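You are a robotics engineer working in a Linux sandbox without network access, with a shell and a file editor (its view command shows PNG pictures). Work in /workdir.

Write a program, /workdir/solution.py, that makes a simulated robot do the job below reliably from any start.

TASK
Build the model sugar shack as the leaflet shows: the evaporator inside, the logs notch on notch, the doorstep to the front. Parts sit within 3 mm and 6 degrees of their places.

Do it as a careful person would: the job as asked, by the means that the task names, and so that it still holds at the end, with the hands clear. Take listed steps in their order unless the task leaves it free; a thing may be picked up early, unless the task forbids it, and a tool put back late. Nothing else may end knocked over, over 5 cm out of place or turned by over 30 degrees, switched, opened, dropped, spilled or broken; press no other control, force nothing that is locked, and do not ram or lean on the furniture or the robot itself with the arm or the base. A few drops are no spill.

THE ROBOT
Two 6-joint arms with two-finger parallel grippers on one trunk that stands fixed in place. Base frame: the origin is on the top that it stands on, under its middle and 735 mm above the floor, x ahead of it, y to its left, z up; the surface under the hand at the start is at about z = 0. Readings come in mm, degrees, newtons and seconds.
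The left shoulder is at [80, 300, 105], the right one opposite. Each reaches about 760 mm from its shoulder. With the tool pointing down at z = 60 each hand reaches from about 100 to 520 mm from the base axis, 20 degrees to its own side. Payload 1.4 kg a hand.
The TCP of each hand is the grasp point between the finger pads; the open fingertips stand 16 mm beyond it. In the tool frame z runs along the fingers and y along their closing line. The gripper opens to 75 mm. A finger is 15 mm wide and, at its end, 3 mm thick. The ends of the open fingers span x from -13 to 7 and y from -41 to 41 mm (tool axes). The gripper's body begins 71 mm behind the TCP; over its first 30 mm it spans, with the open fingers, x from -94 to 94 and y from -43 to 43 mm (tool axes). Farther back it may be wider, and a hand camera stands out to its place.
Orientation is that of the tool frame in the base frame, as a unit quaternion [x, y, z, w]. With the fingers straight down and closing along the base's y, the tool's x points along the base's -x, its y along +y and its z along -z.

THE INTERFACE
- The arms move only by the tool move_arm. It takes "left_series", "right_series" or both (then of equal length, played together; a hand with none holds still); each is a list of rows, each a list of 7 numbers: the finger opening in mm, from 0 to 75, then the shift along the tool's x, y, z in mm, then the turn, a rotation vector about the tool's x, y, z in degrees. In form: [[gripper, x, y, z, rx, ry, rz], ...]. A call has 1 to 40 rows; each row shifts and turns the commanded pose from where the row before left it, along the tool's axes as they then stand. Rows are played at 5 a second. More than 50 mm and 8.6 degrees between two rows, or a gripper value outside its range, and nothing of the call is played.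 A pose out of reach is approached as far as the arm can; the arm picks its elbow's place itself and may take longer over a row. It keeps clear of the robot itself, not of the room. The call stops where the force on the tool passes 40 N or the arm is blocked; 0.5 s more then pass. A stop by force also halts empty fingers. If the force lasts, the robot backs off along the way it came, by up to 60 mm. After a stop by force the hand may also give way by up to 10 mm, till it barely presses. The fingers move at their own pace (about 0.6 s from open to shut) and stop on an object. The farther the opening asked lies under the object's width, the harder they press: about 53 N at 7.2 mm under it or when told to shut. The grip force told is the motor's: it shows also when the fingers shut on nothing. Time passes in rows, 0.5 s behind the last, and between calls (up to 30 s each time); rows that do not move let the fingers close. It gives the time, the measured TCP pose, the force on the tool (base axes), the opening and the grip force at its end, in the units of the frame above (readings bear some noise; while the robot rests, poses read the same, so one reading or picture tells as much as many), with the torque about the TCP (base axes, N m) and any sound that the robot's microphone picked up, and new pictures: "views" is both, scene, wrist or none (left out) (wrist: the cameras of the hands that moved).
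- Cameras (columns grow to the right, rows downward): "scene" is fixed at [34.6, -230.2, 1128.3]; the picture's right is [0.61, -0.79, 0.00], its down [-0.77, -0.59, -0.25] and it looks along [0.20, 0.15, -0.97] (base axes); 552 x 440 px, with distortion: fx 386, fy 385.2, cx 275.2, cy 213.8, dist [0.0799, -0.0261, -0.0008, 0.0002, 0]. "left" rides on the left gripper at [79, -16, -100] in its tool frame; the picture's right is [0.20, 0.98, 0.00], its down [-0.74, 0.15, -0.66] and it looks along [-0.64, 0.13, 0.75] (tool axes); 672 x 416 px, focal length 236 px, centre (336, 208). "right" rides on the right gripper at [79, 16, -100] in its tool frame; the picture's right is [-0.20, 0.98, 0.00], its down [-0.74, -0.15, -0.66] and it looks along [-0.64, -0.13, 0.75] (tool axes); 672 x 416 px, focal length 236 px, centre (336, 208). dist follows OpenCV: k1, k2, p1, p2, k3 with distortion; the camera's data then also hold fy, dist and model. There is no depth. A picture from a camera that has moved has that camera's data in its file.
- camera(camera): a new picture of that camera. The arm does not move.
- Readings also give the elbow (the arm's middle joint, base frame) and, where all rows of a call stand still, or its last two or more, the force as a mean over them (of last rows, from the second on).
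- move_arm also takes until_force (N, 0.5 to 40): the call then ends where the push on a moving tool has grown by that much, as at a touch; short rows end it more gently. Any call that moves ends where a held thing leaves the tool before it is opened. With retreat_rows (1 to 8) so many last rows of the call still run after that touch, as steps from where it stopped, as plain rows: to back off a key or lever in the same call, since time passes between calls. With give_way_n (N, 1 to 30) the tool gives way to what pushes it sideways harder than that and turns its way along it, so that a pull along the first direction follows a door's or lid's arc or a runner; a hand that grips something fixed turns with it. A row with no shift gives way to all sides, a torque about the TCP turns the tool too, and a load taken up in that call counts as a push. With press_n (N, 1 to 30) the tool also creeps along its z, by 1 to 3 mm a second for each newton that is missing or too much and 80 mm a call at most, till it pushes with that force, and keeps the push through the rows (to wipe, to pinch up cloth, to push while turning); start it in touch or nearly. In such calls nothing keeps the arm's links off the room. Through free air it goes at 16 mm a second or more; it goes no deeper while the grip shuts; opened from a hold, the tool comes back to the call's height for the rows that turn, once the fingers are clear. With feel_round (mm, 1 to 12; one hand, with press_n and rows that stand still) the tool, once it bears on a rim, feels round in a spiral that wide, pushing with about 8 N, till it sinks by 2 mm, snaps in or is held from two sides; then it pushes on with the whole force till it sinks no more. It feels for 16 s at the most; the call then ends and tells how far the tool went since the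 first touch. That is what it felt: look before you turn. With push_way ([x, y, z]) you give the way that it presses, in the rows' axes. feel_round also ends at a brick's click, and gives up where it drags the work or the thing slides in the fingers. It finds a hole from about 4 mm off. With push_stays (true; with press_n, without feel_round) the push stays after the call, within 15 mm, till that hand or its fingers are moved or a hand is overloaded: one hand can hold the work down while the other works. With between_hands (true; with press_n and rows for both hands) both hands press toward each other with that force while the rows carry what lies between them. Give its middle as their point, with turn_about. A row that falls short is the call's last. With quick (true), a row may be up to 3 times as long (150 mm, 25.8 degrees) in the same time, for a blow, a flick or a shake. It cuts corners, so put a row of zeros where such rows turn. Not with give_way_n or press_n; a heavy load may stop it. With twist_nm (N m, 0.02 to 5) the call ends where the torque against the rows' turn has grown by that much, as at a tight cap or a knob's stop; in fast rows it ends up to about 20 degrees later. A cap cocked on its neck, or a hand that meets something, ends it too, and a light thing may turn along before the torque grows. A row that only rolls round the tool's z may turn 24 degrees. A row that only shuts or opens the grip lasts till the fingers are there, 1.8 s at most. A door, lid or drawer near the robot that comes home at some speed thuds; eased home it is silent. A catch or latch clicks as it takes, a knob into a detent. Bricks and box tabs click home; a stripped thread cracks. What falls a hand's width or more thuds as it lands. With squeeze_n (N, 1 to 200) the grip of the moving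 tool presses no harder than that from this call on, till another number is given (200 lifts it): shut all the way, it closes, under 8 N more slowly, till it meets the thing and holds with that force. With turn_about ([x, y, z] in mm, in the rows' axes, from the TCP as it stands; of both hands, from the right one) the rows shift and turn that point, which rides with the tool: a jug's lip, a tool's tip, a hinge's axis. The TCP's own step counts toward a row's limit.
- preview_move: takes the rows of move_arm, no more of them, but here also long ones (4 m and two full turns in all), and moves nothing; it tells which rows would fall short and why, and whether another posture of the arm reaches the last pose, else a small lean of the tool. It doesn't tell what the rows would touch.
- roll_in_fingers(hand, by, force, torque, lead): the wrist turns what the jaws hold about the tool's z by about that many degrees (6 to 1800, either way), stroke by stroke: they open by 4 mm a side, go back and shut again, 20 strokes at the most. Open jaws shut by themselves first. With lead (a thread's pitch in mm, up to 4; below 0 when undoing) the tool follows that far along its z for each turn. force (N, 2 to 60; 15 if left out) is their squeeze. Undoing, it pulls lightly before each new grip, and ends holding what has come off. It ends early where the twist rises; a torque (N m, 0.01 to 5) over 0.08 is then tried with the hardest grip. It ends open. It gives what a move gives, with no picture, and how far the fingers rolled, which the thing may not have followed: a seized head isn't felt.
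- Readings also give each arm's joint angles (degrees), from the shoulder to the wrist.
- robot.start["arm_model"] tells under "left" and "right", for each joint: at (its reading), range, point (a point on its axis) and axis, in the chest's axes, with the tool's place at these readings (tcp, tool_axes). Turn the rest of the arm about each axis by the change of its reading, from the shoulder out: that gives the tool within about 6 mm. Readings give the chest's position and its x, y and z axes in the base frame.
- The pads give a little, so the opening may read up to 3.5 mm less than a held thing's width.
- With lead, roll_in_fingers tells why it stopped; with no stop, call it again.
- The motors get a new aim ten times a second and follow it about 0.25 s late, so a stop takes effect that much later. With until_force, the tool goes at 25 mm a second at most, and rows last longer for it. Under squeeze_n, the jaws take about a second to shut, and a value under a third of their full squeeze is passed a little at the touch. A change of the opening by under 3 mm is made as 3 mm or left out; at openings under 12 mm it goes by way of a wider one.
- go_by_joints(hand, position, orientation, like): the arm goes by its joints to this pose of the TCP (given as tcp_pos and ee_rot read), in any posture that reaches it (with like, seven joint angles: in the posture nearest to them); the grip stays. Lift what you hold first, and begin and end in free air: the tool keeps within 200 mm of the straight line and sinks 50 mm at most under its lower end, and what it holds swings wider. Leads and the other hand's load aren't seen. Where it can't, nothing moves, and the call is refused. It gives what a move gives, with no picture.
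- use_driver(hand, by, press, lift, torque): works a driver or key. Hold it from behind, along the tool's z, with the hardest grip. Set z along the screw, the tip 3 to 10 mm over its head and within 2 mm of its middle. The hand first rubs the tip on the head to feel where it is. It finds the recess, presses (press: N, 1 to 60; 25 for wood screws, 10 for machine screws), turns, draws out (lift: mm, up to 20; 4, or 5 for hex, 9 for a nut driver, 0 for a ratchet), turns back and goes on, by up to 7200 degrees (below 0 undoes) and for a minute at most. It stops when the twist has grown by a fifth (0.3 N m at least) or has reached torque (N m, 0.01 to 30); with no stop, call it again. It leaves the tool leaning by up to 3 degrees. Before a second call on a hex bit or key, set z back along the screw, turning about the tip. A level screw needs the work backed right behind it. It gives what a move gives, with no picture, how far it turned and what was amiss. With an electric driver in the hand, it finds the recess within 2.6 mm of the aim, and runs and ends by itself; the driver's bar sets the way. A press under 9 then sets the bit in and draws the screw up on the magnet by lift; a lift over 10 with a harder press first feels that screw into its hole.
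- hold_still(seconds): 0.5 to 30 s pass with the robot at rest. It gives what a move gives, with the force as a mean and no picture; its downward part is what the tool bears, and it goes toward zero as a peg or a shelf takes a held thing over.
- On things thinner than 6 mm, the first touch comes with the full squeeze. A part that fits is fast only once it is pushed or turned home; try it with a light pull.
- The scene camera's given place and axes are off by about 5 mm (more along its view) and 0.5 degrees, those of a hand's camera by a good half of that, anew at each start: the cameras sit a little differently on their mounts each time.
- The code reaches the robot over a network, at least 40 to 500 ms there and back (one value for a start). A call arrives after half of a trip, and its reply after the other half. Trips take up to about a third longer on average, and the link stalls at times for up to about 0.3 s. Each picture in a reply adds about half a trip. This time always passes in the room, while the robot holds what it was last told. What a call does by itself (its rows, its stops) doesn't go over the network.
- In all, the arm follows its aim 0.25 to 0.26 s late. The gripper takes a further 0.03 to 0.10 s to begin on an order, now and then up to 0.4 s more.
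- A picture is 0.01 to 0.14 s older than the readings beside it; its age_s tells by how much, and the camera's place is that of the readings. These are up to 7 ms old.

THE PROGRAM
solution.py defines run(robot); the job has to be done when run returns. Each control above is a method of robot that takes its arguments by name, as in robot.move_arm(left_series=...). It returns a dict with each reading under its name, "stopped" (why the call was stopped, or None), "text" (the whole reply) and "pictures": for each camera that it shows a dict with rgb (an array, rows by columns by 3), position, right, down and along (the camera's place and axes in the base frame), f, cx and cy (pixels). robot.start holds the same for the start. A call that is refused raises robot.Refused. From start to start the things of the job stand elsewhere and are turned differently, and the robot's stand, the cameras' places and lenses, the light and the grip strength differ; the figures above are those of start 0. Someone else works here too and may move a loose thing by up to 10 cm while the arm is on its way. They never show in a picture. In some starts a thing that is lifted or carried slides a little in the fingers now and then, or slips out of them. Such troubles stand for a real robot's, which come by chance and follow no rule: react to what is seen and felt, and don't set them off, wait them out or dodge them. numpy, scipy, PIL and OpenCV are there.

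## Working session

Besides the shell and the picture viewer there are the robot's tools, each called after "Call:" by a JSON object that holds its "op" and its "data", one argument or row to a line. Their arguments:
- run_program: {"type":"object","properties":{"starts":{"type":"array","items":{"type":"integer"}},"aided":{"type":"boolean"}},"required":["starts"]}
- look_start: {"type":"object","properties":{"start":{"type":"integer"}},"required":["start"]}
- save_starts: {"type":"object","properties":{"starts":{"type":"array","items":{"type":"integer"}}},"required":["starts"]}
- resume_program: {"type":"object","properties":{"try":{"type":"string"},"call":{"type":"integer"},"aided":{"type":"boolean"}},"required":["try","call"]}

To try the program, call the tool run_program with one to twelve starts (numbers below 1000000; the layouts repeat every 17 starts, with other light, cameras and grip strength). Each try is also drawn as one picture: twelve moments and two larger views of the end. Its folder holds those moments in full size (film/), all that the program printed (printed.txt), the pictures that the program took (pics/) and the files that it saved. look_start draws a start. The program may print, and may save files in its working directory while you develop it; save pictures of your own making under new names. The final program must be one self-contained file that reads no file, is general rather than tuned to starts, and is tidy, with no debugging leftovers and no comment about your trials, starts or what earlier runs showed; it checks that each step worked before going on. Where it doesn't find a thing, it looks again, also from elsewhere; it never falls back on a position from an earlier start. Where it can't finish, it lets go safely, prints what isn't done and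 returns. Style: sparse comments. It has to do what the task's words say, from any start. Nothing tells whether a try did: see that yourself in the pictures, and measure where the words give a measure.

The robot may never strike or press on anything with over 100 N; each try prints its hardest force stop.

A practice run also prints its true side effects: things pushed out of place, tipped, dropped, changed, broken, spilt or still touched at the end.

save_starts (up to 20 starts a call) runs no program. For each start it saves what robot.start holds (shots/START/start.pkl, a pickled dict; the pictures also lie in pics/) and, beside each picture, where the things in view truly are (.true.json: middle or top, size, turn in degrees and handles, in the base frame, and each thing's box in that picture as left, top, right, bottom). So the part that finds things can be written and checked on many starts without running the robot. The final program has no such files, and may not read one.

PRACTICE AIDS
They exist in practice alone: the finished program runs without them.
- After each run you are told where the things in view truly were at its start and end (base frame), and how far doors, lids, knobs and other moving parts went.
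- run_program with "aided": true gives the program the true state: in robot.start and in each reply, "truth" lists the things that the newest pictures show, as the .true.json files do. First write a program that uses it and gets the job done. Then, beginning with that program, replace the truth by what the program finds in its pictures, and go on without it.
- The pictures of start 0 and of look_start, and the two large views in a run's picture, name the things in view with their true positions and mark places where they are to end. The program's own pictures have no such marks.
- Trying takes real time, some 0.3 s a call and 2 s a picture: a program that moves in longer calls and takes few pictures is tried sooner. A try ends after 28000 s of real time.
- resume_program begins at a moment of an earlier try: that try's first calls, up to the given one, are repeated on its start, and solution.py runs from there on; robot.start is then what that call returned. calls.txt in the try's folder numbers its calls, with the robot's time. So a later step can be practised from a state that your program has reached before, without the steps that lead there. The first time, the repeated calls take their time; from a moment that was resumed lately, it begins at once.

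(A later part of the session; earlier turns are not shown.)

```bash
cd /workdir && cat src/c0_colour.py src/c1_vision.py
```

```text
# ---------------------------------------------------------------- colours

# Per material, blobs of log(red / green), log(green / blue) and log(green), each less the table's:
# share, mean, standard deviations, correlations.
COLOURS = {
    'table': [(.79, 0, .01, -.01, .024, .045, .16, .43, -.35, -.14),
              (.19, 0, .01, -.01, .024, .045, .16, .43, -.35, -.14),
              (.02, -.08, -.2, .19, .059, .097, .24, .85, -.72, -.58)],
    'light wood': [(.87, .18, .05, -.35, .04, .089, .21, .54, -.52, -.25),
                   (.13, .23, .22, -.75, .058, .103, .25, .65, -.55, -.6)],
    'dark wood': [(.82, .13, -.23, -.75, .066, .083, .22, .73, -.44, -.38),
                  (.18, .13, -.03, -.9, .106, .113, .34, .43, -.6, -.54)],
    'green': [(.92, -.42, -.02, -.17, .028, .048, .19, -.37, -.15, -.01),
              (.08, -.27, .15, -.77, .126, .153, .35, .03, -.1, -.78)],
    'red': [(.57, .73, -.3, -.86, .072, .06, .2, .38, -.38, -.48),
            (.43, .49, -.33, -.61, .142, .091, .25, .41, -.74, -.51)],
    'blue': [(.73, -.5, -.8, -.48, .086, .071, .21, .86, -.28, -.26),
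             (.27, -.3, -.62, -.79, .085, .098, .3, .86, .31, .19)],
    'yellow': [(.64, .03, .6, .11, .028, .174, .17, .36, -.52, -.04),
               (.36, .14, .77, -.45, .051, .219, .26, .26, -.66, .16)],
    'grey': [(.87, -.16, -.34, -.31, .056, .084, .31, .85, -.59, -.48),
             (.13, -.36, -.69, -.72, .113, .122, .27, .89, -.47, -.55)],
    'dark': [(.68, -.01, -.12, -1.41, .051, .116, .27, .71, -.25, -.1),
             (.32, -.14, -.39, -1.08, .053, .083, .21, .77, -.04, .12)],
    'white': [(.62, -.19, -.4, .33, .029, .042, .24, .41, -.45, -.38),
              (.38, 0, -.23, -.44, .263, .109, .33, -.38, -.66, -.15)],
    'steel': [(.68, -.22, -.44, -.32, .03, .043, .37, .43, -.28, -.05),
              (.2, -.13, -.34, -.32, .062, .087, .2, .85, -.04, -.04),
              (.12, -.02, -.11, -.41, .041, .096, .16, .71, .05, .02)],
}
COLOUR_LOW, COLOUR_STEP, COLOUR_BINS = np.array([-1.3, -1.7, -2.6]), np.array([.03, .05, .15]), np.array([100, 70, 28])
LIKELY, SURE = .8, .92  # shares of a thing's edges that the picture bears out
GREYS = np.isin(MATERIALS, ['grey', 'dark', 'white', 'steel'])
ALIKE = np.eye(len(GREYS), dtype=bool) | np.outer(GREYS, GREYS)


def colour_table():
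    """Log densities of every colour bin for each material; the last stands for mirrors and what is unknown."""
    colours = COLOUR_LOW + (np.indices(COLOUR_BINS).reshape(3, -1).T + .5) * COLOUR_STEP
    density = np.zeros((len(colours), len(COLOURS)))
    for i, material in enumerate(COLOURS):
        for share, *blob in COLOURS[material]:
            ab, al, bl = blob[6:]
            covariance = np.array([[1, ab, al], [ab, 1, bl], [al, bl, 1]]) * np.outer(blob[3:6], blob[3:6]) * 1.5
            d = colours - blob[:3]
            square = (d @ np.linalg.inv(covariance) * d).sum(1)
            density[:, i] += share * (1 + square / 9) ** -6 / np.sqrt(np.linalg.det(covariance))
    return np.float32(np.log(np.c_[density, .8 * density[:, 0] + .2 * density.mean(1)] + .3))


COLOUR_TABLE = colour_table()
WOOD = np.float32(COLOUR_TABLE[:, 0] > np.maximum(COLOUR_TABLE[:, 1:-1].max(1), 1))


def colour_features(rgb):
    red, green, blue = np.moveaxis(np.log(rgb + 6), -1, 0)
    return np.stack([red - green, green - blue, green], -1)


# ---------------------------------------------------------------- pictures

def camera_pose(picture):
    axes = np.array([picture['right'], picture['down'], picture['along']], float).T
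    return pose(picture['position'], Rotation.from_matrix(axes).as_matrix())


class View:
    """A picture with its optics. Poses handed to it are in the camera's frame."""

    def __init__(self, picture, camera, table_colour=(.3, .55, 4.7)):
        self.camera, self.rgb = camera, np.asarray(picture['rgb'], np.float32)
        self.height, self.width = self.rgb.shape[:2]
        self.focal = np.array([picture['f'], picture.get('fy', picture['f'])], float)
        self.centre = np.array([picture['cx'], picture['cy']], float) - .5
        if picture.get('dist') is not None:
            K = np.array([[self.focal[0], 0, self.centre[0]], [0, self.focal[1], self.centre[1]], [0, 0, 1]])
            self.rgb = cv2.undistort(self.rgb, K, np.array(picture['dist'], float))
        features = colour_features(cv2.GaussianBlur(self.rgb, (0, 0), .7))
        self.table_colour = self.wood_colour(features, table_colour)
        bins = np.clip((features - self.table_colour - COLOUR_LOW) / COLOUR_STEP, 0, COLOUR_BINS - 1).astype(np.int32)
        self.colour = np.ravel_multi_index(np.moveaxis(bins, -1, 0), COLOUR_BINS)
        self.wood = WOOD[self.colour]

    def wood_colour(self, features, before):
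        """The table's colour, against which all others are taken."""
        pixels = self.grid(6)
        seen = features[pixels[:, 1], pixels[:, 0]][over_table(self.on_level(pixels, 0))]
        wood = seen[(seen[:, 0] > .03) & (seen[:, 0] < .6) & (seen[:, 1] > .22) & (seen[:, 1] > .9 * seen[:, 0])]
        return np.median(wood, 0) if len(wood) > 250 else np.array(before)

    def grid(self, step):
        return np.mgrid[step // 2:self.height:step, step // 2:self.width:step].reshape(2, -1)[::-1].T

    def project(self, points):
        return points[..., :2] * (1 / np.maximum(points[..., 2:], 1)) * self.focal + self.centre

    def rays(self, pixels):
        return np.c_[(pixels - self.centre) / self.focal, np.ones(len(pixels))]

    def on_level(self, pixels, height):
        camera = self.camera.placed()
        rays = self.rays(pixels) @ camera[:3, :3].T
        return camera[:3, 3] + rays * (height - camera[2, 3]) / np.minimum(rays[:, 2:], -1e-6)

    def inside(self, pixels, margin=0):
        u, v = pixels[..., 0], pixels[..., 1]
        return (u >= margin) & (v >= margin) & (u <= self.width - 1 - margin) & (v <= self.height - 1 - margin)

    def at(self, image, pixels):
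        u, v = (np.clip(pixels[..., i] + .5, 0, n - 1).astype(int) for i, n in enumerate((self.width, self.height)))
        return image[v, u]

    def odds(self, pixels, material, other=-1):
        """Log odds that the pixels show the material rather than the other."""
        colour = self.at(self.colour, pixels)
        return np.clip(COLOUR_TABLE[colour, material] - COLOUR_TABLE[colour, other], -2, 2)

    def covered(self, bodies):
        """The picture's part that the bodies cover."""
        mask = np.zeros((self.height, self.width), np.uint8)
        for shape, T in bodies:
            for points, _ in shape.solids:
                points = carry(T, points)
                front, back = points[points[:, 2] > 8], points[points[:, 2] <= 8]
                if len(front):
                    cut = front[:, None] + (back - front[:, None]) * (front[:, None, 2:] - 8) / (
                        front[:, None, 2:] - back[:, 2:])
                    outline = np.int32(np.rint(self.project(np.vstack([front, cut.reshape(-1, 3)]))))
                    cv2.fillConvexPoly(mask, cv2.convexHull(outline), 1)
        return mask

    def bounds(self, shape, T):
        corners = carry(T, shape.corners)
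        if corners[:, 2].min() < 5:
            return np.array([[0, 0], [self.width, self.height]]) - 1e4 * (corners[:, 2].max() < 5)
        outline = self.project(corners)
        return np.array([outline.min(0), outline.max(0)])

    def near(self, bodies, others, margin=30):
        """Those of the others that may overlap the bodies in the picture."""
        own = np.vstack([self.bounds(*body) for body in bodies])
        low, high = own.min(0) - margin, own.max(0) + margin
        return [other for other in others for a, b in [self.bounds(*other)] if ((a < high) & (b > low)).all()]

    def cast(self, bodies, pixels):
        """Depth, body, material and normal seen at the pixels."""
        rays = self.rays(pixels)
        depth, body = np.full(len(rays), np.inf), np.full(len(rays), -1)
        material, normal = np.full(len(rays), -1), np.zeros((len(rays), 3))
        for i, (shape, T) in enumerate(bodies):
            low, high = self.bounds(shape, T)
            near = np.flatnonzero(((pixels >= low) & (pixels <= high)).all(1))
            if len(near):
                t, face = shape.cast(-T[:3, 3] @ T[:3, :3], rays[near] @ T[:3, :3])
                closer = t < depth[near]
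                near, face = near[closer], face[closer]
                depth[near], body[near] = t[closer], i
                material[near], normal[near] = shape.face_material[face], shape.planes[face, :3] @ T[:3, :3].T
        return depth, body, material, normal

    def appearance(self, kinds, hiders):
        """Pixels that parts (kind, pose) should show, what share of them that is, and the mean odds of their colours."""
        points = np.vstack([carry(T, kind.surface[0]) for kind, T in kinds])
        normals = np.vstack([kind.surface[1] @ T[:3, :3].T for kind, T in kinds])
        materials = np.concatenate([kind.surface[2] for kind, _ in kinds])
        area = np.maximum(-(points * normals).sum(1), 0) * self.focal.prod() / np.maximum(points[:, 2], 40) ** 3
        pixels = self.project(points)
        shown = np.flatnonzero((area > 0) & (points[:, 2] > 10) & self.inside(pixels))
        if not len(shown):
            return 0, 0, 0
        depth, body = self.cast([(kind.shape, T) for kind, T in kinds] + hiders, pixels[shown])[:2]
        bare = depth > points[shown, 2] - 1
        area[shown[~bare & (body < len(kinds))]] = 0
        shown = shown[bare]
        seen = area[shown].sum() + 1e-9
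        return seen, seen / (area.sum() + 1e-9), area[shown] @ self.odds(pixels[shown], materials[shown]) / seen

    def edge_points(self, bodies, hiders, spacing):
        """Points on the bodies' visible edges, with their outward normals and the materials on both sides."""
        found = []
        for i, (shape, T) in enumerate(bodies):
            ends = carry(T, shape.corners)[shape.edges]
            facing = (shape.sides @ T[:3, :3].T * ends[:, :1]).sum(2) < 0
            use = (facing[:, 0] != facing[:, 1]) | (facing[:, 0] & shape.sharp)
            use = np.flatnonzero(use & (ends[:, :, 2].min(1) > 10))
            run = np.diff(self.project(ends[use]), axis=1)[:, 0]
            length = np.linalg.norm(run, axis=1) + 1e-9
            count = np.where(length > 1.5, np.clip(np.round(length / spacing), 1, 150), 0).astype(int)
            k = np.repeat(np.arange(len(use)), count)
            share = (np.arange(len(k)) - (np.cumsum(count) - count)[k] + .5) / count[k]
            a, b = ends[use[k], 0], ends[use[k], 1]
            share = share * a[:, 2] / (share * a[:, 2] + (1 - share) * b[:, 2])
            found.append(np.c_[a + (b - a) * share[:, None], (run / length[:, None])[k, ::-1] * (1, -1),
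                               np.minimum(length / np.maximum(count, 1) / spacing, 1)[k], shape.drawn[use[k]],
                               np.full(len(k), i)])
        found = np.vstack(found)
        found = found[self.inside(self.project(found[:, :3]), 3)]
        points, normals, drawn = found[:, :3], found[:, 3:5], found[:, 6] > 0
        pixels = self.project(points)
        seen = self.cast(bodies + hiders, np.vstack([pixels - .4 * normals, pixels + .4 * normals]))
        depth, body, material, normal = (np.stack(np.split(a, 2)) for a in seen)
        miss = np.abs(depth - points[:, 2])
        grazing = np.clip(abs((normal * points).sum(2)) / points[:, 2] * 5, .12, 1)
        own = (body == found[:, 7]) & (miss * grazing < 1 + .02 * points[:, 2])
        flip = own[1] & (~own[0] | (miss[1] < miss[0]))
        normals = np.where(flip[:, None], -normals, normals)
        inner, outer = np.where(flip, material[::-1], material)
        beyond = np.where(flip, depth[0], depth[1]) - points[:, 2]
        differs = (inner != outer) | ((normal[0] * normal[1]).sum(1) < .72) | (beyond > 2 + .02 * points[:, 2])
        keep = own.any(0) & (differs | drawn) & (beyond > -1 - .02 * points[:, 2])
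        return dict(points=points[keep], pixels=pixels[keep], normals=normals[keep], weight=found[keep, 5],
                    inner=inner[keep], outer=outer[keep])

    def edge_scores(self, edges, reach):
        """How much each place along the edge points' normals looks like that edge, in half-pixel steps."""
        steps = np.arange(-reach - 4, reach + 4.1, .5)
        grid = edges['pixels'][:, None] + edges['normals'][:, None] * steps[:, None]
        along = edges['normals'][:, None, ::-1] * (1.2, -1.2)
        colour = sum(cv2.remap(self.rgb, np.float32(grid + k * along), None, cv2.INTER_LINEAR,
                               borderMode=cv2.BORDER_REPLICATE) for k in (-1, 0, 1)) / 3
        contrast = np.linalg.norm(colour[:, 10:-6] - colour[:, 6:-10], axis=2)
        strength = contrast / (contrast + 6 + .12 * colour[:, 8:-8].mean(2))
        total = np.cumsum(self.odds(grid, edges['inner'][:, None], edges['outer'][:, None]), axis=1)
        drop = ((total[:, 7:-9] - total[:, 1:-15]) - (total[:, 14:-2] - total[:, 8:-8])) / 6 / 3.5
        least = np.where((edges['outer'] < 0) & ~over_table(self.on_level(edges['pixels'], 0)), .35, .02)[:, None]
        agreement = np.where(ALIKE[edges['inner'], edges['outer']][:, None], .45, np.clip(.15 + drop, least, 1))
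        return strength * agreement * self.inside(grid[:, 8:-8], 1), contrast

    def fit(self, bodies, start, prior, hiders, spacing=4):
        """Move bodies, given relative to a frame, as one onto their edges in the picture.

        The prior is the covariance of the frame's error along its own axes."""
        frame, stiffness = start, np.linalg.inv(prior)
        for stage, width in enumerate((0, 0, 2.2, 1.3, .8)):
            edges = self.edge_points([(shape, frame @ T) for shape, T in bodies], hiders, spacing)
            if len(edges['points']) < 8:
                return None
            p, n, weight = edges['points'], edges['normals'] * self.focal, edges['weight']
            pull = np.c_[n, -(n * p[:, :2]).sum(1) / p[:, 2]] / p[:, 2:] @ frame[:3, :3]
            J = np.c_[pull, np.cross(carry(inv(frame), p), pull)]
            moved = pose_twist(inv(start) @ frame)
            if not width:
                wander = np.percentile(np.sqrt(((J @ prior) * J).sum(1)), 80)
                reach = int(np.clip(2.5 * wander, 4, 8 if stage else 45))
                scores = self.edge_scores(edges, reach)[0] * weight[:, None]
                frame = frame @ twist_pose(best_shift(scores, J, moved, stiffness, reach))
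                continue
            reach = int(2.5 * width + 1.5)
            scores, contrast = self.edge_scores(edges, reach)
            steps = np.arange(-reach, reach + .1, .5)
            peak = (contrast[:, 1:-1] >= contrast[:, :-2]) & (contrast[:, 1:-1] >= contrast[:, 2:])
            k = 1 + (scores[:, 1:-1] * peak * np.exp(-.5 * (steps[1:-1] / (1.5 * width)) ** 2)).argmax(1)
            rows = np.arange(len(k))
            a, b, c = (contrast[rows, k + i] for i in (-1, 0, 1))
            offset = steps[k] + np.clip(.25 * (c - a) / np.maximum(2 * b - a - c, 1e-6), -.25, .25)
            quality = scores[rows, k] * peak[rows, k - 1]
            shift = np.zeros(6)
            for _ in range(4):
                close = np.clip(1 - ((offset - J @ shift) / (2.5 * width)) ** 2, 0, 1) ** 2
                trusted = J.T * weight * quality * close
                shift = np.linalg.solve(trusted @ J + stiffness, trusted @ offset - stiffness @ moved)
            frame = frame @ twist_pose(shift)
        matched = (np.abs(offset - J @ shift) < 1.2) & (quality > .08)
        return Fit(frame=frame, information=trusted @ J, pull=trusted @ (offset - J @ shift), edges=edges,
                   matched=matched, count=weight.sum(), match=weight @ matched / weight.sum(),
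                   score=weight @ (quality * close) / weight.sum())

    def match(self, parts, T, prior, hiders):
        """Fit parts (kind, pose relative to T) to the picture; None if they are hardly in view."""
        hiders = self.near([(kind.shape, T @ local) for kind, local in parts], hiders, 80)
        area, share, _ = self.appearance([(kind, T @ local) for kind, local in parts], hiders)
        if area < 60 or share < .2 and area < 1500:
            return None
        fit = self.fit([(kind.shape, local) for kind, local in parts], T, prior, hiders, np.clip(area ** .5 / 25, 2.5, 6))
        if fit is None or fit.count < 15:
            return None
        fit.area, fit.share, fit.colour = self.appearance([(kind, fit.frame @ local) for kind, local in parts], hiders)
        fit.match *= np.clip(.7 + .3 * fit.colour, 0, 1)
        fit.merit = fit.count * (fit.match - .7)
        return fit

    def roll_odds(self, kind, T, hiders):
        """Log odds of each roll of a log, from its outline at the notches. The side toward its shadow counts less."""
        level = T @ turn(X, -roll_of(self.camera.placed() @ T))
        eye, odds = inv(level)[:3, 3], np.zeros(len(ROLLS))
        hidden = self.covered(self.near([(kind.shape, T)], hiders))
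        across = np.cross(X, eye) / np.hypot(*eye[1:])
        stations = np.array([(-3, -2, -.5, .5, 2, 3), (-18, -16, -14, 14, 16, 18)])[..., None, None]
        for x, side in itertools.product((-kind.notch, kind.notch), (across, -across)):
            pixels = self.project(carry(level, (x + stations) * X + np.arange(1.25, 14, .5)[:, None] * side))
            wood = np.clip(self.odds(pixels, kind.surface[2][0], 0).mean(1) / 3 + .5, 0, 1)
            neck, body = 1 + wood.sum(1) / 2
            if self.inside(pixels, 2).all() and not self.at(hidden, pixels).any() and abs(body - 9.3) < 1.5:
                doubt = (.25 + .25 * np.linalg.norm(eye - x * X) / self.focal[0]) * (1 + 5 * max(-side[2], 0) ** 2)
                off = (body - neck - notch_outline(eye, x)) / (doubt + 5 * wood[:, -4:].mean())
                odds -= 1.5 * np.log1p(off ** 2 / 3)
        return odds

    def guesses(self, kind, rest, free, rng):
        """Poses at which the free pixels show this kind's colours with bare table in front, best first."""
        points, normals, materials = kind.surface
        rest = shifted(rest, -carry(rest, points).mean(0) * (1, 1, 0))
        points, normals = carry(rest, points), normals @ rest[:3, :3].T
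        telling = (normals[:, 2] > -.5 * np.linalg.norm(normals, axis=1)) & (materials != MATERIALS.index('any'))
        use = rng.permutation(np.flatnonzero(telling & (points[:, 2] < 110)))[:110]
        points, normals, materials = points[use], np.float32(normals[use]), materials[use]
        size, top, camera = kind.shape.size, points[:, 2].max(), self.camera.placed()
        border, outward = footprint(carry(rest, kind.shape.corners), 6 + size / 60)

        def merit(guess):
            T = np.tile(SAME, (len(guess), 1, 1))
            T[:, :3, :3], T[:, :2, 3] = spin(2, guess[:, 2]), guess[:, :2]
            T = np.float32(inv(camera) @ T)
            eye = -np.einsum('gk,gkj->gj', T[:, :3, 3], T[:, :3, :3])
            area = np.maximum(eye @ normals.T - (points * normals).sum(1), 0)
            pixels = self.project(carry(T, points))
            seen = area * self.inside(pixels) * self.at(free, pixels)
            own = (seen * self.odds(pixels, materials)).sum(1) / (.7 * area + .3 * seen + 1e-9).sum(1)
            pixels = self.project(carry(T, border))
            shown = (eye @ outward.T > -6 * camera[2, 3] / top) * self.inside(pixels) * self.at(free, pixels)
            bare = (shown * self.at(self.wood, pixels)).sum(1) / (shown.sum(1) + 1)
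            return own * bare ** 2

        pixels = self.grid(2)
        odds = np.max([self.odds(pixels, m) for m in np.unique(materials)], 0) * self.at(free, pixels)
        radius = size * self.focal[0] / camera[2, 3] / 2
        blobs = cv2.GaussianBlur(np.maximum(odds, 0).reshape((self.height // 2, -1)), (0, 0), 1 + radius / 16).ravel()
        places = self.on_level(pixels, rng.choice(points[:, 2], (len(pixels), 1)))[:, :2]
        chance = np.maximum(blobs - .25, 0) * self.at(cv2.blur(self.wood, (int(2 * radius) + 9,) * 2), pixels) ** 2
        chance = np.float64(chance) * in_reach(places) * (np.linalg.norm(places - camera[:2, 3], axis=1) < 2 * camera[2, 3])
        if np.count_nonzero(chance) < 6:
            return
        guess = np.c_[places[rng.choice(len(chance), 2500, p=chance / chance.sum())], rng.uniform(*kind.yaws, 2500)]
        guess[:, :2] += rng.normal(0, size / 30, (len(guess), 2))
        merits = merit(guess)
        for _ in range(kind.count + 3):
            keep = np.argsort(-merits)[:300]
            guess, merits = guess[keep], np.minimum(merits[keep], merit(guess[keep]))
            first = best = guess[merits.argmax()]
            if merits.max() < .1:
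                return
            for width in (1, .6, .35, .2):
                tries = best + np.r_[np.zeros((1, 3)), rng.normal(0, width, (120, 3))] * (size / 12, size / 12, 14)
                scores = merit(tries)
                best = tries[scores.argmax()]
            if scores.max() > .25:
                yield pose((*best[:2], 0)) @ turn(Z, best[2]) @ rest
            for place in (first, best):
                merits[np.linalg.norm(guess[:, :2] - place[:2], axis=1) < size / 8] = 0


def footprint(corners, margin):
    """Points on the table round a lying shape, and their outward directions."""
    foot = corners[corners[:, 2] < 14, :2]
    foot = foot[ConvexHull(foot).vertices]
    sides = np.roll(foot, -1, 0) - foot
    length = np.linalg.norm(sides, axis=1)
    along = np.linspace(0, length.sum(), 28, endpoint=False)
    k = np.searchsorted(np.cumsum(length), along)
    points = np.r_[foot[k] + sides[k] * (1 - (np.cumsum(length)[k] - along) / length[k])[:, None], foot]
    outward = (sides / length[:, None])[:, ::-1] * (1, -1)
    outward = np.r_[outward[k], np.roll(outward, 1, 0)]
    return np.c_[points + margin * outward, np.zeros(len(points))], np.c_[outward, np.zeros(len(points))]


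def over_table(places):
    return (places[..., 0] > -40) & (places[..., 0] < 680) & (abs(places[..., 1]) < 680)


def in_reach(places):
    return (places[..., 0] > -90) & (np.hypot(places[..., 0] - 60, abs(places[..., 1]) - 300) < 740)


def best_shift(scores, J, moved, stiffness, reach):
    """Search the pose shift under which most edge points land on edges, narrowing a cloud of guesses."""
    rng, mean = np.random.default_rng(0), np.zeros(6)
    cloud = np.linalg.inv(stiffness + (J.T @ J) / len(J) / reach ** 2 * 2)
    pick = np.arange(0, len(J), 1 + len(J) // 160)
    scores, J = np.float32(scores[pick]), J[pick]
    for _ in range(7 if reach > 8 else 3):
        blur = max(1, round(1.2 * np.sqrt(((J @ cloud) * J).sum(1).mean())))
        smooth = cv2.blur(cv2.dilate(scores, np.ones((1, blur))), (blur | 1, 1))
        smooth[:, [0, -1]] = smooth.mean(1, keepdims=True)
        guesses = mean + rng.standard_normal((600, 6)) @ np.linalg.cholesky(cloud).T
        k = np.clip(np.rint(2 * (guesses @ J.T + reach)), 0, scores.shape[1] - 1).astype(int)
        total = guesses + moved
        merit = smooth[np.arange(len(J)), k].mean(1) - .003 * ((total @ stiffness) * total).sum(1)
        best = guesses[np.argsort(-merit)[:30]]
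        mean, cloud = best.mean(0), np.cov(best.T) + .12 * cloud
    return mean
```

```bash
cd /workdir && cat src/d_belief.py src/e_arm.py
```

```text
# ---------------------------------------------------------------- estimating poses

class Belief:
    """One Kalman filter over the errors of the arms, the cameras and the things."""

    def __init__(self):
        self.P = np.zeros((0, 0))
        self.members = []

    def add(self, member, covariance):
        member.slot = np.arange(len(covariance)) + len(self.P)
        self.members.append(member)
        self.P = block_diag(self.P, covariance)

    def remove(self, member):
        self.members.remove(member)
        self.P = np.delete(np.delete(self.P, member.slot, 0), member.slot, 1)
        for other in self.members:
            other.slot = other.slot - len(member.slot) * (other.slot > member.slot[0])

    def doubt(self, J):
        return J @ self.P @ J.T

    def renew(self, member, J, noise):
        """The member's error becomes J times all errors, plus noise."""
        self.P[member.slot] = J @ self.P
        self.P[:, member.slot] = self.P @ J.T
        self.P[np.ix_(member.slot, member.slot)] += noise

    def update(self, J, information, pull):
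        """Take in a measurement, given as its information and that times its residual."""
        cross = self.P @ J.T
        gain = cross @ np.linalg.inv(np.eye(len(J)) + information @ J @ cross)
        self.P -= gain @ information @ cross.T
        self.P = (self.P + self.P.T) / 2
        errors = gain @ pull
        for member in self.members:
            member.correct(errors[member.slot])


class Frame:
    """An uncertain pose relative to a parent (None for the table); its error is taken along its own axes."""

    def __init__(self, belief, parent, local, covariance):
        self.belief, self.parent, self.local = belief, parent, local
        belief.add(self, covariance)

    def correct(self, error):
        self.local = self.local @ twist_pose(error)

    def placed(self):
        return self.parent.placed() @ self.local if self.parent else self.local

    def jacobian(self):
        J = adjoint(inv(self.local)) @ self.parent.jacobian() if self.parent else np.zeros((6, len(self.belief.P)))
        J[:, self.slot] += np.eye(6)
        return J

    def seen_from(self, other):
        """Its pose in the other's frame, and that pose's Jacobian."""
        if other is None:
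            return self.placed(), self.jacobian()
        T = inv(other.placed()) @ self.placed()
        return T, self.jacobian() - adjoint(inv(T)) @ other.jacobian()

    def attach(self, parent, noise):
        self.local, J = self.seen_from(parent)
        self.parent = parent
        self.belief.renew(self, J, noise)

    def loosen(self, noise, keep=1.):
        self.belief.renew(self, keep * np.eye(len(self.belief.P))[self.slot], noise)

    def constrain(self, other, T, covariance):
        """Learn that its pose in the other's frame is near T."""
        now, J = self.seen_from(other)
        information = np.linalg.inv(covariance)
        self.belief.update(J, information, information @ pose_twist(inv(now) @ T))
# ---------------------------------------------------------------- the arms

class Zone(Shape):
    """Room that the robot itself wants round its own parts. Some of it is dared when nothing else is left."""
    dared = 0

    def distance(self, points):
        return super().distance(points) + Zone.dared


FINGER_OUTLINE = [(15.1, -5.2, -.1, 2.9), (-11.3, -30.1, 1.1, 7.6), (-50, -61.9, 3, 23.7)]  # z, far x, inner, outer y
LINKS = [Shape([(lathe((38, -25), (38, length + 25), sides=8), 'white')]) for length in (264, 252, 90)]
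STAND = Shape([(points, 'dark') for y in (-300, 300) for points in
               (box((22, 98), (y - 102, y + 102), (0, 5)), lathe((40, 0), (48, 70), (48, 150), sides=8) + (60, y, 0))]
              + [(lathe((56, 0), (56, 38), (38, 75)) - 10 * X, 'dark'),
                 (np.vstack([ring(22, 60, 8) - 10 * X, ring(60, 650, 8) - 130 * X]), 'dark')])
LINK_ZONES = [Zone([(lathe((72, -50), (72, length + 60), sides=8), 'any')]) for length in (264, 252, 90)]
STAND_ZONE = Zone([(box((22, 98), (y - 102, y + 102), (0, 65)), 'any') for y in (-300, 300)]
                  + [(lathe((64, 0), (64, 42), (48, 87)) - 10 * X, 'any'),
                     (np.vstack([ring(36, 60, 8) - 10 * X, ring(70, 650, 8) - 130 * X]), 'any')])
SHOULDER_ZONE, UPPER_ARM_ZONE = (Zone([(points, 'any')]) for points in
                                 (box((-40, 50), 45, (65, 140)), box(35, 45, (-35, 290))))
JOINT_FRICTION, FRICTION_PER_LOAD = np.array([.14, .4, .44, .34, .32, .29]), np.array([0, .03, 0, 0, 0, 0])
JOINT_DROOP = np.array([0, -.06, -.07, 0, 0, 0])
JOINT_SAG = np.array([0, .04, .04, .55, 1.1, 0])
JOINT_TOLERANCE = np.array([.04, .06, .07, .09, .11, .18])
WANDER = spread(.7, .2)


class Trouble(Exception):
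    """Something did not go as planned."""


def taper(sections):
    return [np.vstack(pair) for pair in zip(sections, sections[1:])]


def finger_shape(side):
    return Shape([(points, 'dark') for points in taper([box((far, 7), (0, side * thick), (z, z))[::2]
                                                        for z, far, thick in FINGER])])


def palm_shape(side):
    stalk = np.vstack([box((-20, -8), 9, (-126, -104)), box((66, 78), (-side * 8, -side * 24), (-124, -104))])
    return Shape([(points, 'dark') for points in
                  (box((-92, 3), 48, (-84, -66)), lathe((33, -84), (33, -185), sides=8) - 44 * X,
                   box((66, 101), (0, -side * 32), (-125, -90)), stalk)])


def finger_outline(opening):
    """The fingers as their own camera sees them, and the parts of the hand behind them."""
    fingers, roots = [], [box((-60, 12), 52, (-100, -63))]
    for s in (-1, 1):
        fingers += taper([box((far, 6.4), (s * (opening / 2 + inner), s * (opening / 2 + outer)), (z, z))[::2]
                          for z, far, inner, outer in FINGER_OUTLINE])
        roots.append(box((-62, 8), (s * (opening / 2 - 1), s * (opening / 2 + 28)), (-70, -44)))
    fingers, roots = (Shape([(points, 'dark') for points in solids]) for solids in (fingers, roots))
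    fingers.sharp[:] = False
    return fingers, roots


def read_pose(reply, side):
    return pose(reply[side + '_tcp_pos'], Rotation.from_quat(reply[side + '_ee_rot']).as_matrix())


class Chain:
    """An arm's nominal kinematics, for arrays of joint angles. In its plane, a place is height + 1j * radius."""

    def __init__(self, model, chest):
        self.used = np.array([low < high for low, high in model['range']])
        at, limits, point, axis = (np.array(model[k], float)[self.used] for k in ('at', 'range', 'point', 'axis'))
        self.mirror = -np.sign(axis[0, 2])
        at, self.limits, point = self.mirrored(at), np.sort(self.mirrored(limits.T).T), point + chest
        wrist = point[5] + axis[5] * (axis[5] @ (point[4] - point[5]))
        self.foot = point[0] * (1, 1, 0)
        self.tool = np.array(model['tool_axes']) @ (np.add(model['tcp'], chest) - wrist)
        flat = (np.vstack([point[1:4], wrist]) - self.foot) @ spin(2, -at[0]) @ (1j, 0, 1)
        self.shoulder = flat[0]
        self.links = np.diff(flat) * np.exp(-1j * np.radians(np.cumsum(at[1:4])))

    def mirrored(self, q):
        """Joint readings as angles of the chain, and the other way round."""
        return q * (self.mirror, 1, 1, 1, self.mirror, self.mirror) + (0, 0, 0, 0, 90 - 90 * self.mirror, 0)

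    def flat(self, q):
        links = self.links * np.exp(1j * np.radians(np.cumsum(q[..., 1:4], -1)))
        return self.shoulder + np.cumsum(np.concatenate([0 * links[..., :1], links], -1), -1)

    def bones(self, q):
        """Places of the shoulder, the elbow and the two wrist joints."""
        flat = self.flat(q)[..., None]
        return self.foot + spin(2, -q[..., :1])[..., 0] * flat.imag + Z * flat.real

    def forward(self, q):
        T = np.tile(SAME, q.shape[:-1] + (1, 1))
        T[..., :3, :3] = (spin(2, -q[..., 0]) @ spin(1, q[..., 1:4].sum(-1)) @ spin(0, 90 - q[..., 4])
                          @ spin(2, -q[..., 5]))
        T[..., :3, 3] = self.bones(q)[..., 3, :] + T[..., :3, :3] @ self.tool
        return T

    def inverse(self, T):
        wrist = T[..., :3, 3] - T[..., :3, :3] @ self.tool - self.foot
        swing = -np.arctan2(wrist[..., 1], wrist[..., 0])
        R = spin(2, np.degrees(swing)) @ T[..., :3, :3]
        pitch = np.arctan2(R[..., 0, 2], R[..., 2, 2]) % (2 * np.pi)
        upper, fore, hand = self.links
        span = wrist[..., 2] + 1j * np.hypot(wrist[..., 0], wrist[..., 1]) - self.shoulder - hand * np.exp(1j * pitch)
        bend = (abs(span) ** 2 - abs(upper) ** 2 - abs(fore) ** 2) / (2 * abs(upper * fore))
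        elbow = np.arccos(np.clip(bend, -1, 1)) - np.angle(fore / upper)
        shoulder = np.angle(span / (upper + fore * np.exp(1j * elbow)))
        return np.degrees(np.stack([swing, shoulder, elbow, pitch - shoulder - elbow,
                                    np.arccos(np.clip(-R[..., 1, 2], -1, 1)),
                                    np.arctan2(-R[..., 1, 0], R[..., 1, 1])], -1))

    def torques(self, q):
        """Roughly what the arm's weight puts on each joint, in N m."""
        radius = self.flat(q).imag / 1000
        pitch, lean = np.radians(q[..., 1:4].sum(-1)), np.radians(90 - q[..., 4])
        hand = .46 * np.sin(pitch) * np.cos(lean)
        arm = [(radius[..., j:] - radius[..., j:j + 1]) @ (4.4, 11.8, 7.4, 14.7)[j:] + hand for j in range(3)]
        return np.stack([0 * hand, *arm, -.46 * np.cos(pitch) * np.sin(lean), 0 * hand], -1)

    def own_room(self, q, points):
        """How far each posture's points are from the shoulder and the upper arm."""
        swung = (points - self.foot) @ spin(2, -q[:, 0])
        upper = (swung - (self.shoulder.imag, 0, self.shoulder.real)) @ spin(1, q[:, 1] + np.angle(self.links[0], True))
        room = np.minimum(SHOULDER_ZONE.distance(swung.reshape(-1, 3)), UPPER_ARM_ZONE.distance(upper.reshape(-1, 3)))
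        return room.reshape(len(q), -1).min(1)

    def leeway(self, q):
        """Degrees to the nearest joint limit or awkward posture."""
        limits = np.minimum(q - self.limits[:, 0], self.limits[:, 1] - q).min(-1)
        return np.minimum.reduce([limits, q[..., 2] - 18, 70 - abs(q[..., 4] - 90), (self.flat(q)[..., 3].imag - 70) / 4])


class Arm:
    """An arm with its hand and camera. Its joints have offsets, sag and play, which are learnt from pictures."""

    def __init__(self, robot, side, belief):
        self.robot, self.side, self.sign = robot, side, 1 if side == 'left' else -1
        self.chain = Chain(robot.start['arm_model'][side], np.array(robot.start['chest position']))
        self.opening, self.held, self.held_width, self.pictures, self.shunned = 75., None, 0, 0, []
        self.parking = np.array([-70. * self.sign, -12, 62, 62, 90, 0])
        self.take(robot.start)
        self.aim, self.looked_at, self.push = self.q, self.q, np.zeros(6)
        self.foot = Frame(belief, None, SAME, spread((5, 5, 3), .6, pose(self.chain.foot)))
        self.flaws = np.r_[np.zeros(6), JOINT_SAG]
        belief.add(self, np.diag(np.r_[1, 1, 1, 1.8, 1.8, 2.5, 0, .05, .05, .2, .4, 0] ** 2))
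        self.tool = Frame(belief, self, SAME, WANDER)
        mount = inv(read_pose(robot.start, side)) @ camera_pose(robot.start['pictures'][side])
        self.camera = Frame(belief, self.tool, mount, spread((1.8, 1.8, 3), .4))
        self.palm, self.fingers = palm_shape(self.sign), [finger_shape(s) for s in (-1, 1)]
        fingers = [np.vstack([skin[skin[:, 2] > -10] for skin in [finger.skin(3, 300)]] + [finger.skin(8, 90)])
                   for finger in self.fingers]
        self.skin = np.vstack(fingers + [self.palm.skin(9, 350)])
        self.skin_side = np.repeat([-1, 1, 0], [len(fingers[0]), len(fingers[1]), len(self.skin) - len(np.vstack(fingers))])
        self.padding = np.clip(-self.skin[:, 2] / 20, 0, 3)

    def take(self, reply):
        """Joint angles from their readings, refined by the finer reading of the TCP."""
        q = self.chain.mirrored(np.array(reply[self.side + '_joint angles'])[self.chain.used])
        place = self.chain.forward(q)[:3, 3]
        J = (self.chain.forward(q + np.eye(6) / 100)[:, :3, 3] - place) * 100
        self.q = q + J @ np.linalg.solve(J.T @ J + 7 * np.eye(3), reply[self.side + '_tcp_pos'] - place)
        self.reply, self.width = reply, reply[self.side + '_opening']

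    def correct(self, error):
        self.flaws = self.flaws + error

    def bent(self, q):
        return q + self.flaws[:6] + self.flaws[6:] * self.chain.torques(q)

    def placed(self):
        return self.foot.local @ self.chain.forward(self.bent(self.q))

    def jacobian(self):
        q = self.bent(self.q)
        T = self.chain.forward(q)
        turns = np.array([pose_twist(inv(T) @ moved) for moved in self.chain.forward(q + np.eye(6) / 100)]).T * 100
        J = adjoint(inv(T)) @ self.foot.jacobian()
        J[:, self.slot] += np.c_[turns, turns * self.chain.torques(self.q)]
        return J

    def forward(self, q):
        return self.foot.local @ self.chain.forward(self.bent(q)) @ self.tool.local

    def inverse(self, T):
        q = goal = self.chain.inverse(inv(self.foot.local) @ T @ inv(self.tool.local))
        for _ in range(2):
            q = q + goal - self.bent(q)
        return q

    def wander(self):
        """What the model leaves unexplained is renewed as the joints move."""
        keep = .97 * np.exp(-np.linalg.norm(self.q - self.looked_at) / 45)
        self.tool.local = blend(SAME, self.tool.local, keep)
        self.tool.loosen(WANDER * (1 - keep ** 2), keep)
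        self.looked_at = self.q

    def link_bodies(self, shapes, q=None):
        bones = carry(self.foot.local, self.chain.bones(self.bent(self.q if q is None else q)))
        return [(shape, pose(a) @ aligned(Z, b - a)) for shape, a, b in zip(shapes, bones, bones[1:])]

    def hand_bodies(self):
        T = self.tool.placed()
        return [(self.palm, T)] + [(finger, T @ pose(s * self.width / 2 * Y)) for s, finger in zip((-1, 1), self.fingers)]

    def hand_points(self, opening):
        return self.skin + self.skin_side[:, None] * opening / 2 * Y

    def clearance(self, q, obstacles, opening, load=np.zeros((0, 3)), most=25):
        """The room that the arm, the hand and points carried by it have in each posture."""
        bones = carry(self.foot.local, self.chain.bones(self.bent(q)))
        links = np.array([np.interp(np.linspace(.5, 3, 18), range(4), k) for k in np.eye(4)]).T @ bones
        hand = carry(self.forward(q), np.vstack([self.hand_points(opening), load]))
        radii = np.r_[self.padding, np.zeros(len(load)), np.full(links.shape[1], 40)]
        return np.minimum(obstacles.clearance(np.concatenate([hand, links], 1), radii, most),
                          self.chain.own_room(q, hand[:, ::5]))

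    def check(self, reply, aim):
        """Take in the reply to a move, and make sure that the arm and its load have arrived."""
        self.take(reply)
        self.aim = aim
        distance, angle = gap(self.chain.forward(aim), self.chain.forward(self.q))
        if reply['stopped'] or distance > 35 or angle > 8:
            self.aim = self.q
            self.relax()
            raise Trouble(f"the {self.side} arm stopped: {reply['stopped'] or 'it fell short'}")
        if self.has_dropped():
            raise Trouble(f'the {self.held.kind.name} slipped out of the fingers')

    def has_dropped(self):
        return self.held and self.width < self.held_width - 5.5

    def play(self, aims, **options):
        T = self.chain.forward(np.array([self.aim] + aims))
        steps = [pose_twist(inv(A) @ B) for A, B in zip(T, T[1:])]
        rows = [[float(v) for v in (self.opening, *step[:3], *np.degrees(step[3:]))] for step in steps]
        return self.robot.move_arm(**{self.side + '_series': rows, 'views': 'none', **options})

    def send(self, aims, **options):
        """Command the joints through these angles, a row each."""
        for first in range(0, len(aims), 40):
            batch = aims[first:first + 40]
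            self.check(self.play(batch, **options), batch[-1])

    def aim_at(self, aim):
        """Give the motors exactly these angles, close to where they stand."""
        T, like = self.chain.forward(aim), np.zeros(len(self.chain.used))
        like[self.chain.used] = self.chain.mirrored(aim)
        try:
            return self.robot.go_by_joints(hand=self.side, position=T[:3, 3].tolist(), like=like.tolist(),
                                           orientation=Rotation.from_matrix(T[:3, :3]).as_quat().tolist())
        except self.robot.Refused:
            return self.play(list(np.linspace(self.aim, aim, 4)[1:]))

    def relax(self):
        aim = self.q + JOINT_DROOP
        self.take(self.aim_at(aim))
        self.aim = aim

    def travel(self, path, pace=38):
        aims = []
        for a, b in zip([self.aim] + list(path), path):
            T = self.chain.forward(np.linspace(a, b, 9))
            distance, angle = np.max([gap(A, B) for A, B in zip(T, T[1:])], 0) * 8
            aims += list(np.linspace(a, b, 2 + int(max(distance / pace, angle / 7.5, abs(b - a).max() / 9)))[1:])
        before = aims[-2] if len(aims) > 1 else self.aim
        self.send(aims[:-1] + [aims[-1] + (before - aims[-1]) * share for share in (.3, 0)])
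        self.push[:] = 0
        self.nudge(path[-1])

    def nudge(self, goal):
        """One closed-loop step of the joints toward the goal, against their friction."""
        error, before = goal - self.q, self.q
        way = np.sign(error) * (abs(error) > JOINT_TOLERANCE)
        friction = JOINT_FRICTION + FRICTION_PER_LOAD * abs(self.chain.torques(goal)) + .2 * np.minimum(abs(error), 1.3)
        self.push *= self.push * way > 0
        aim = np.clip(goal + way * friction + self.push + JOINT_DROOP, *(self.chain.limits + (.2, -.2)).T)
        self.check(self.aim_at(aim), aim)
        stuck = (self.q - before) * way < .3 * abs(error)
        self.push = np.clip(self.push + .12 * way, -.5, .5) * stuck

    def miss(self, T, thing=None):
        """How far the fingertips, or the corners of the held thing, are from where tool pose T would put them."""
        points = carry(thing.local, thing.kind.shape.corners) if thing else box(7, self.width / 2, (0, TIP))
        off = carry(self.tool.placed(), points) - carry(T, points)
        return np.linalg.norm(off * ((1, 1, .4) if thing else 1), axis=1).max()

    def above(self, T):
        """How much higher any corner of the held thing is than tool pose T would put it."""
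        corners = carry(self.held.local, self.held.kind.shape.corners)
        return (carry(self.tool.placed(), corners) - carry(T, corners))[:, 2].max()

    def settle(self, T, tolerance, tries, thing=None):
        for _ in range(tries):
            if self.miss(T, thing) > tolerance:
                self.nudge(self.inverse(T))

    def follow(self, tool, start, end):
        """Move along the poses tool(height), in steps that are the shorter the lower it is."""
        count = int(np.ceil(abs(np.log((end + 12) / (start + 12))) / .3))
        for height in np.geomspace(start + 12, end + 12, count + 1)[1:] - 12:
            self.nudge(self.inverse(tool(height)))

    def grip(self, opening):
        self.opening = float(np.clip(opening, 0, 75))
        self.send([self.aim] * 2)

    def picture(self):
        self.send([self.aim], views='wrist')
        self.wander()
        self.pictures += 1
        return self.reply['pictures'][self.side]
```

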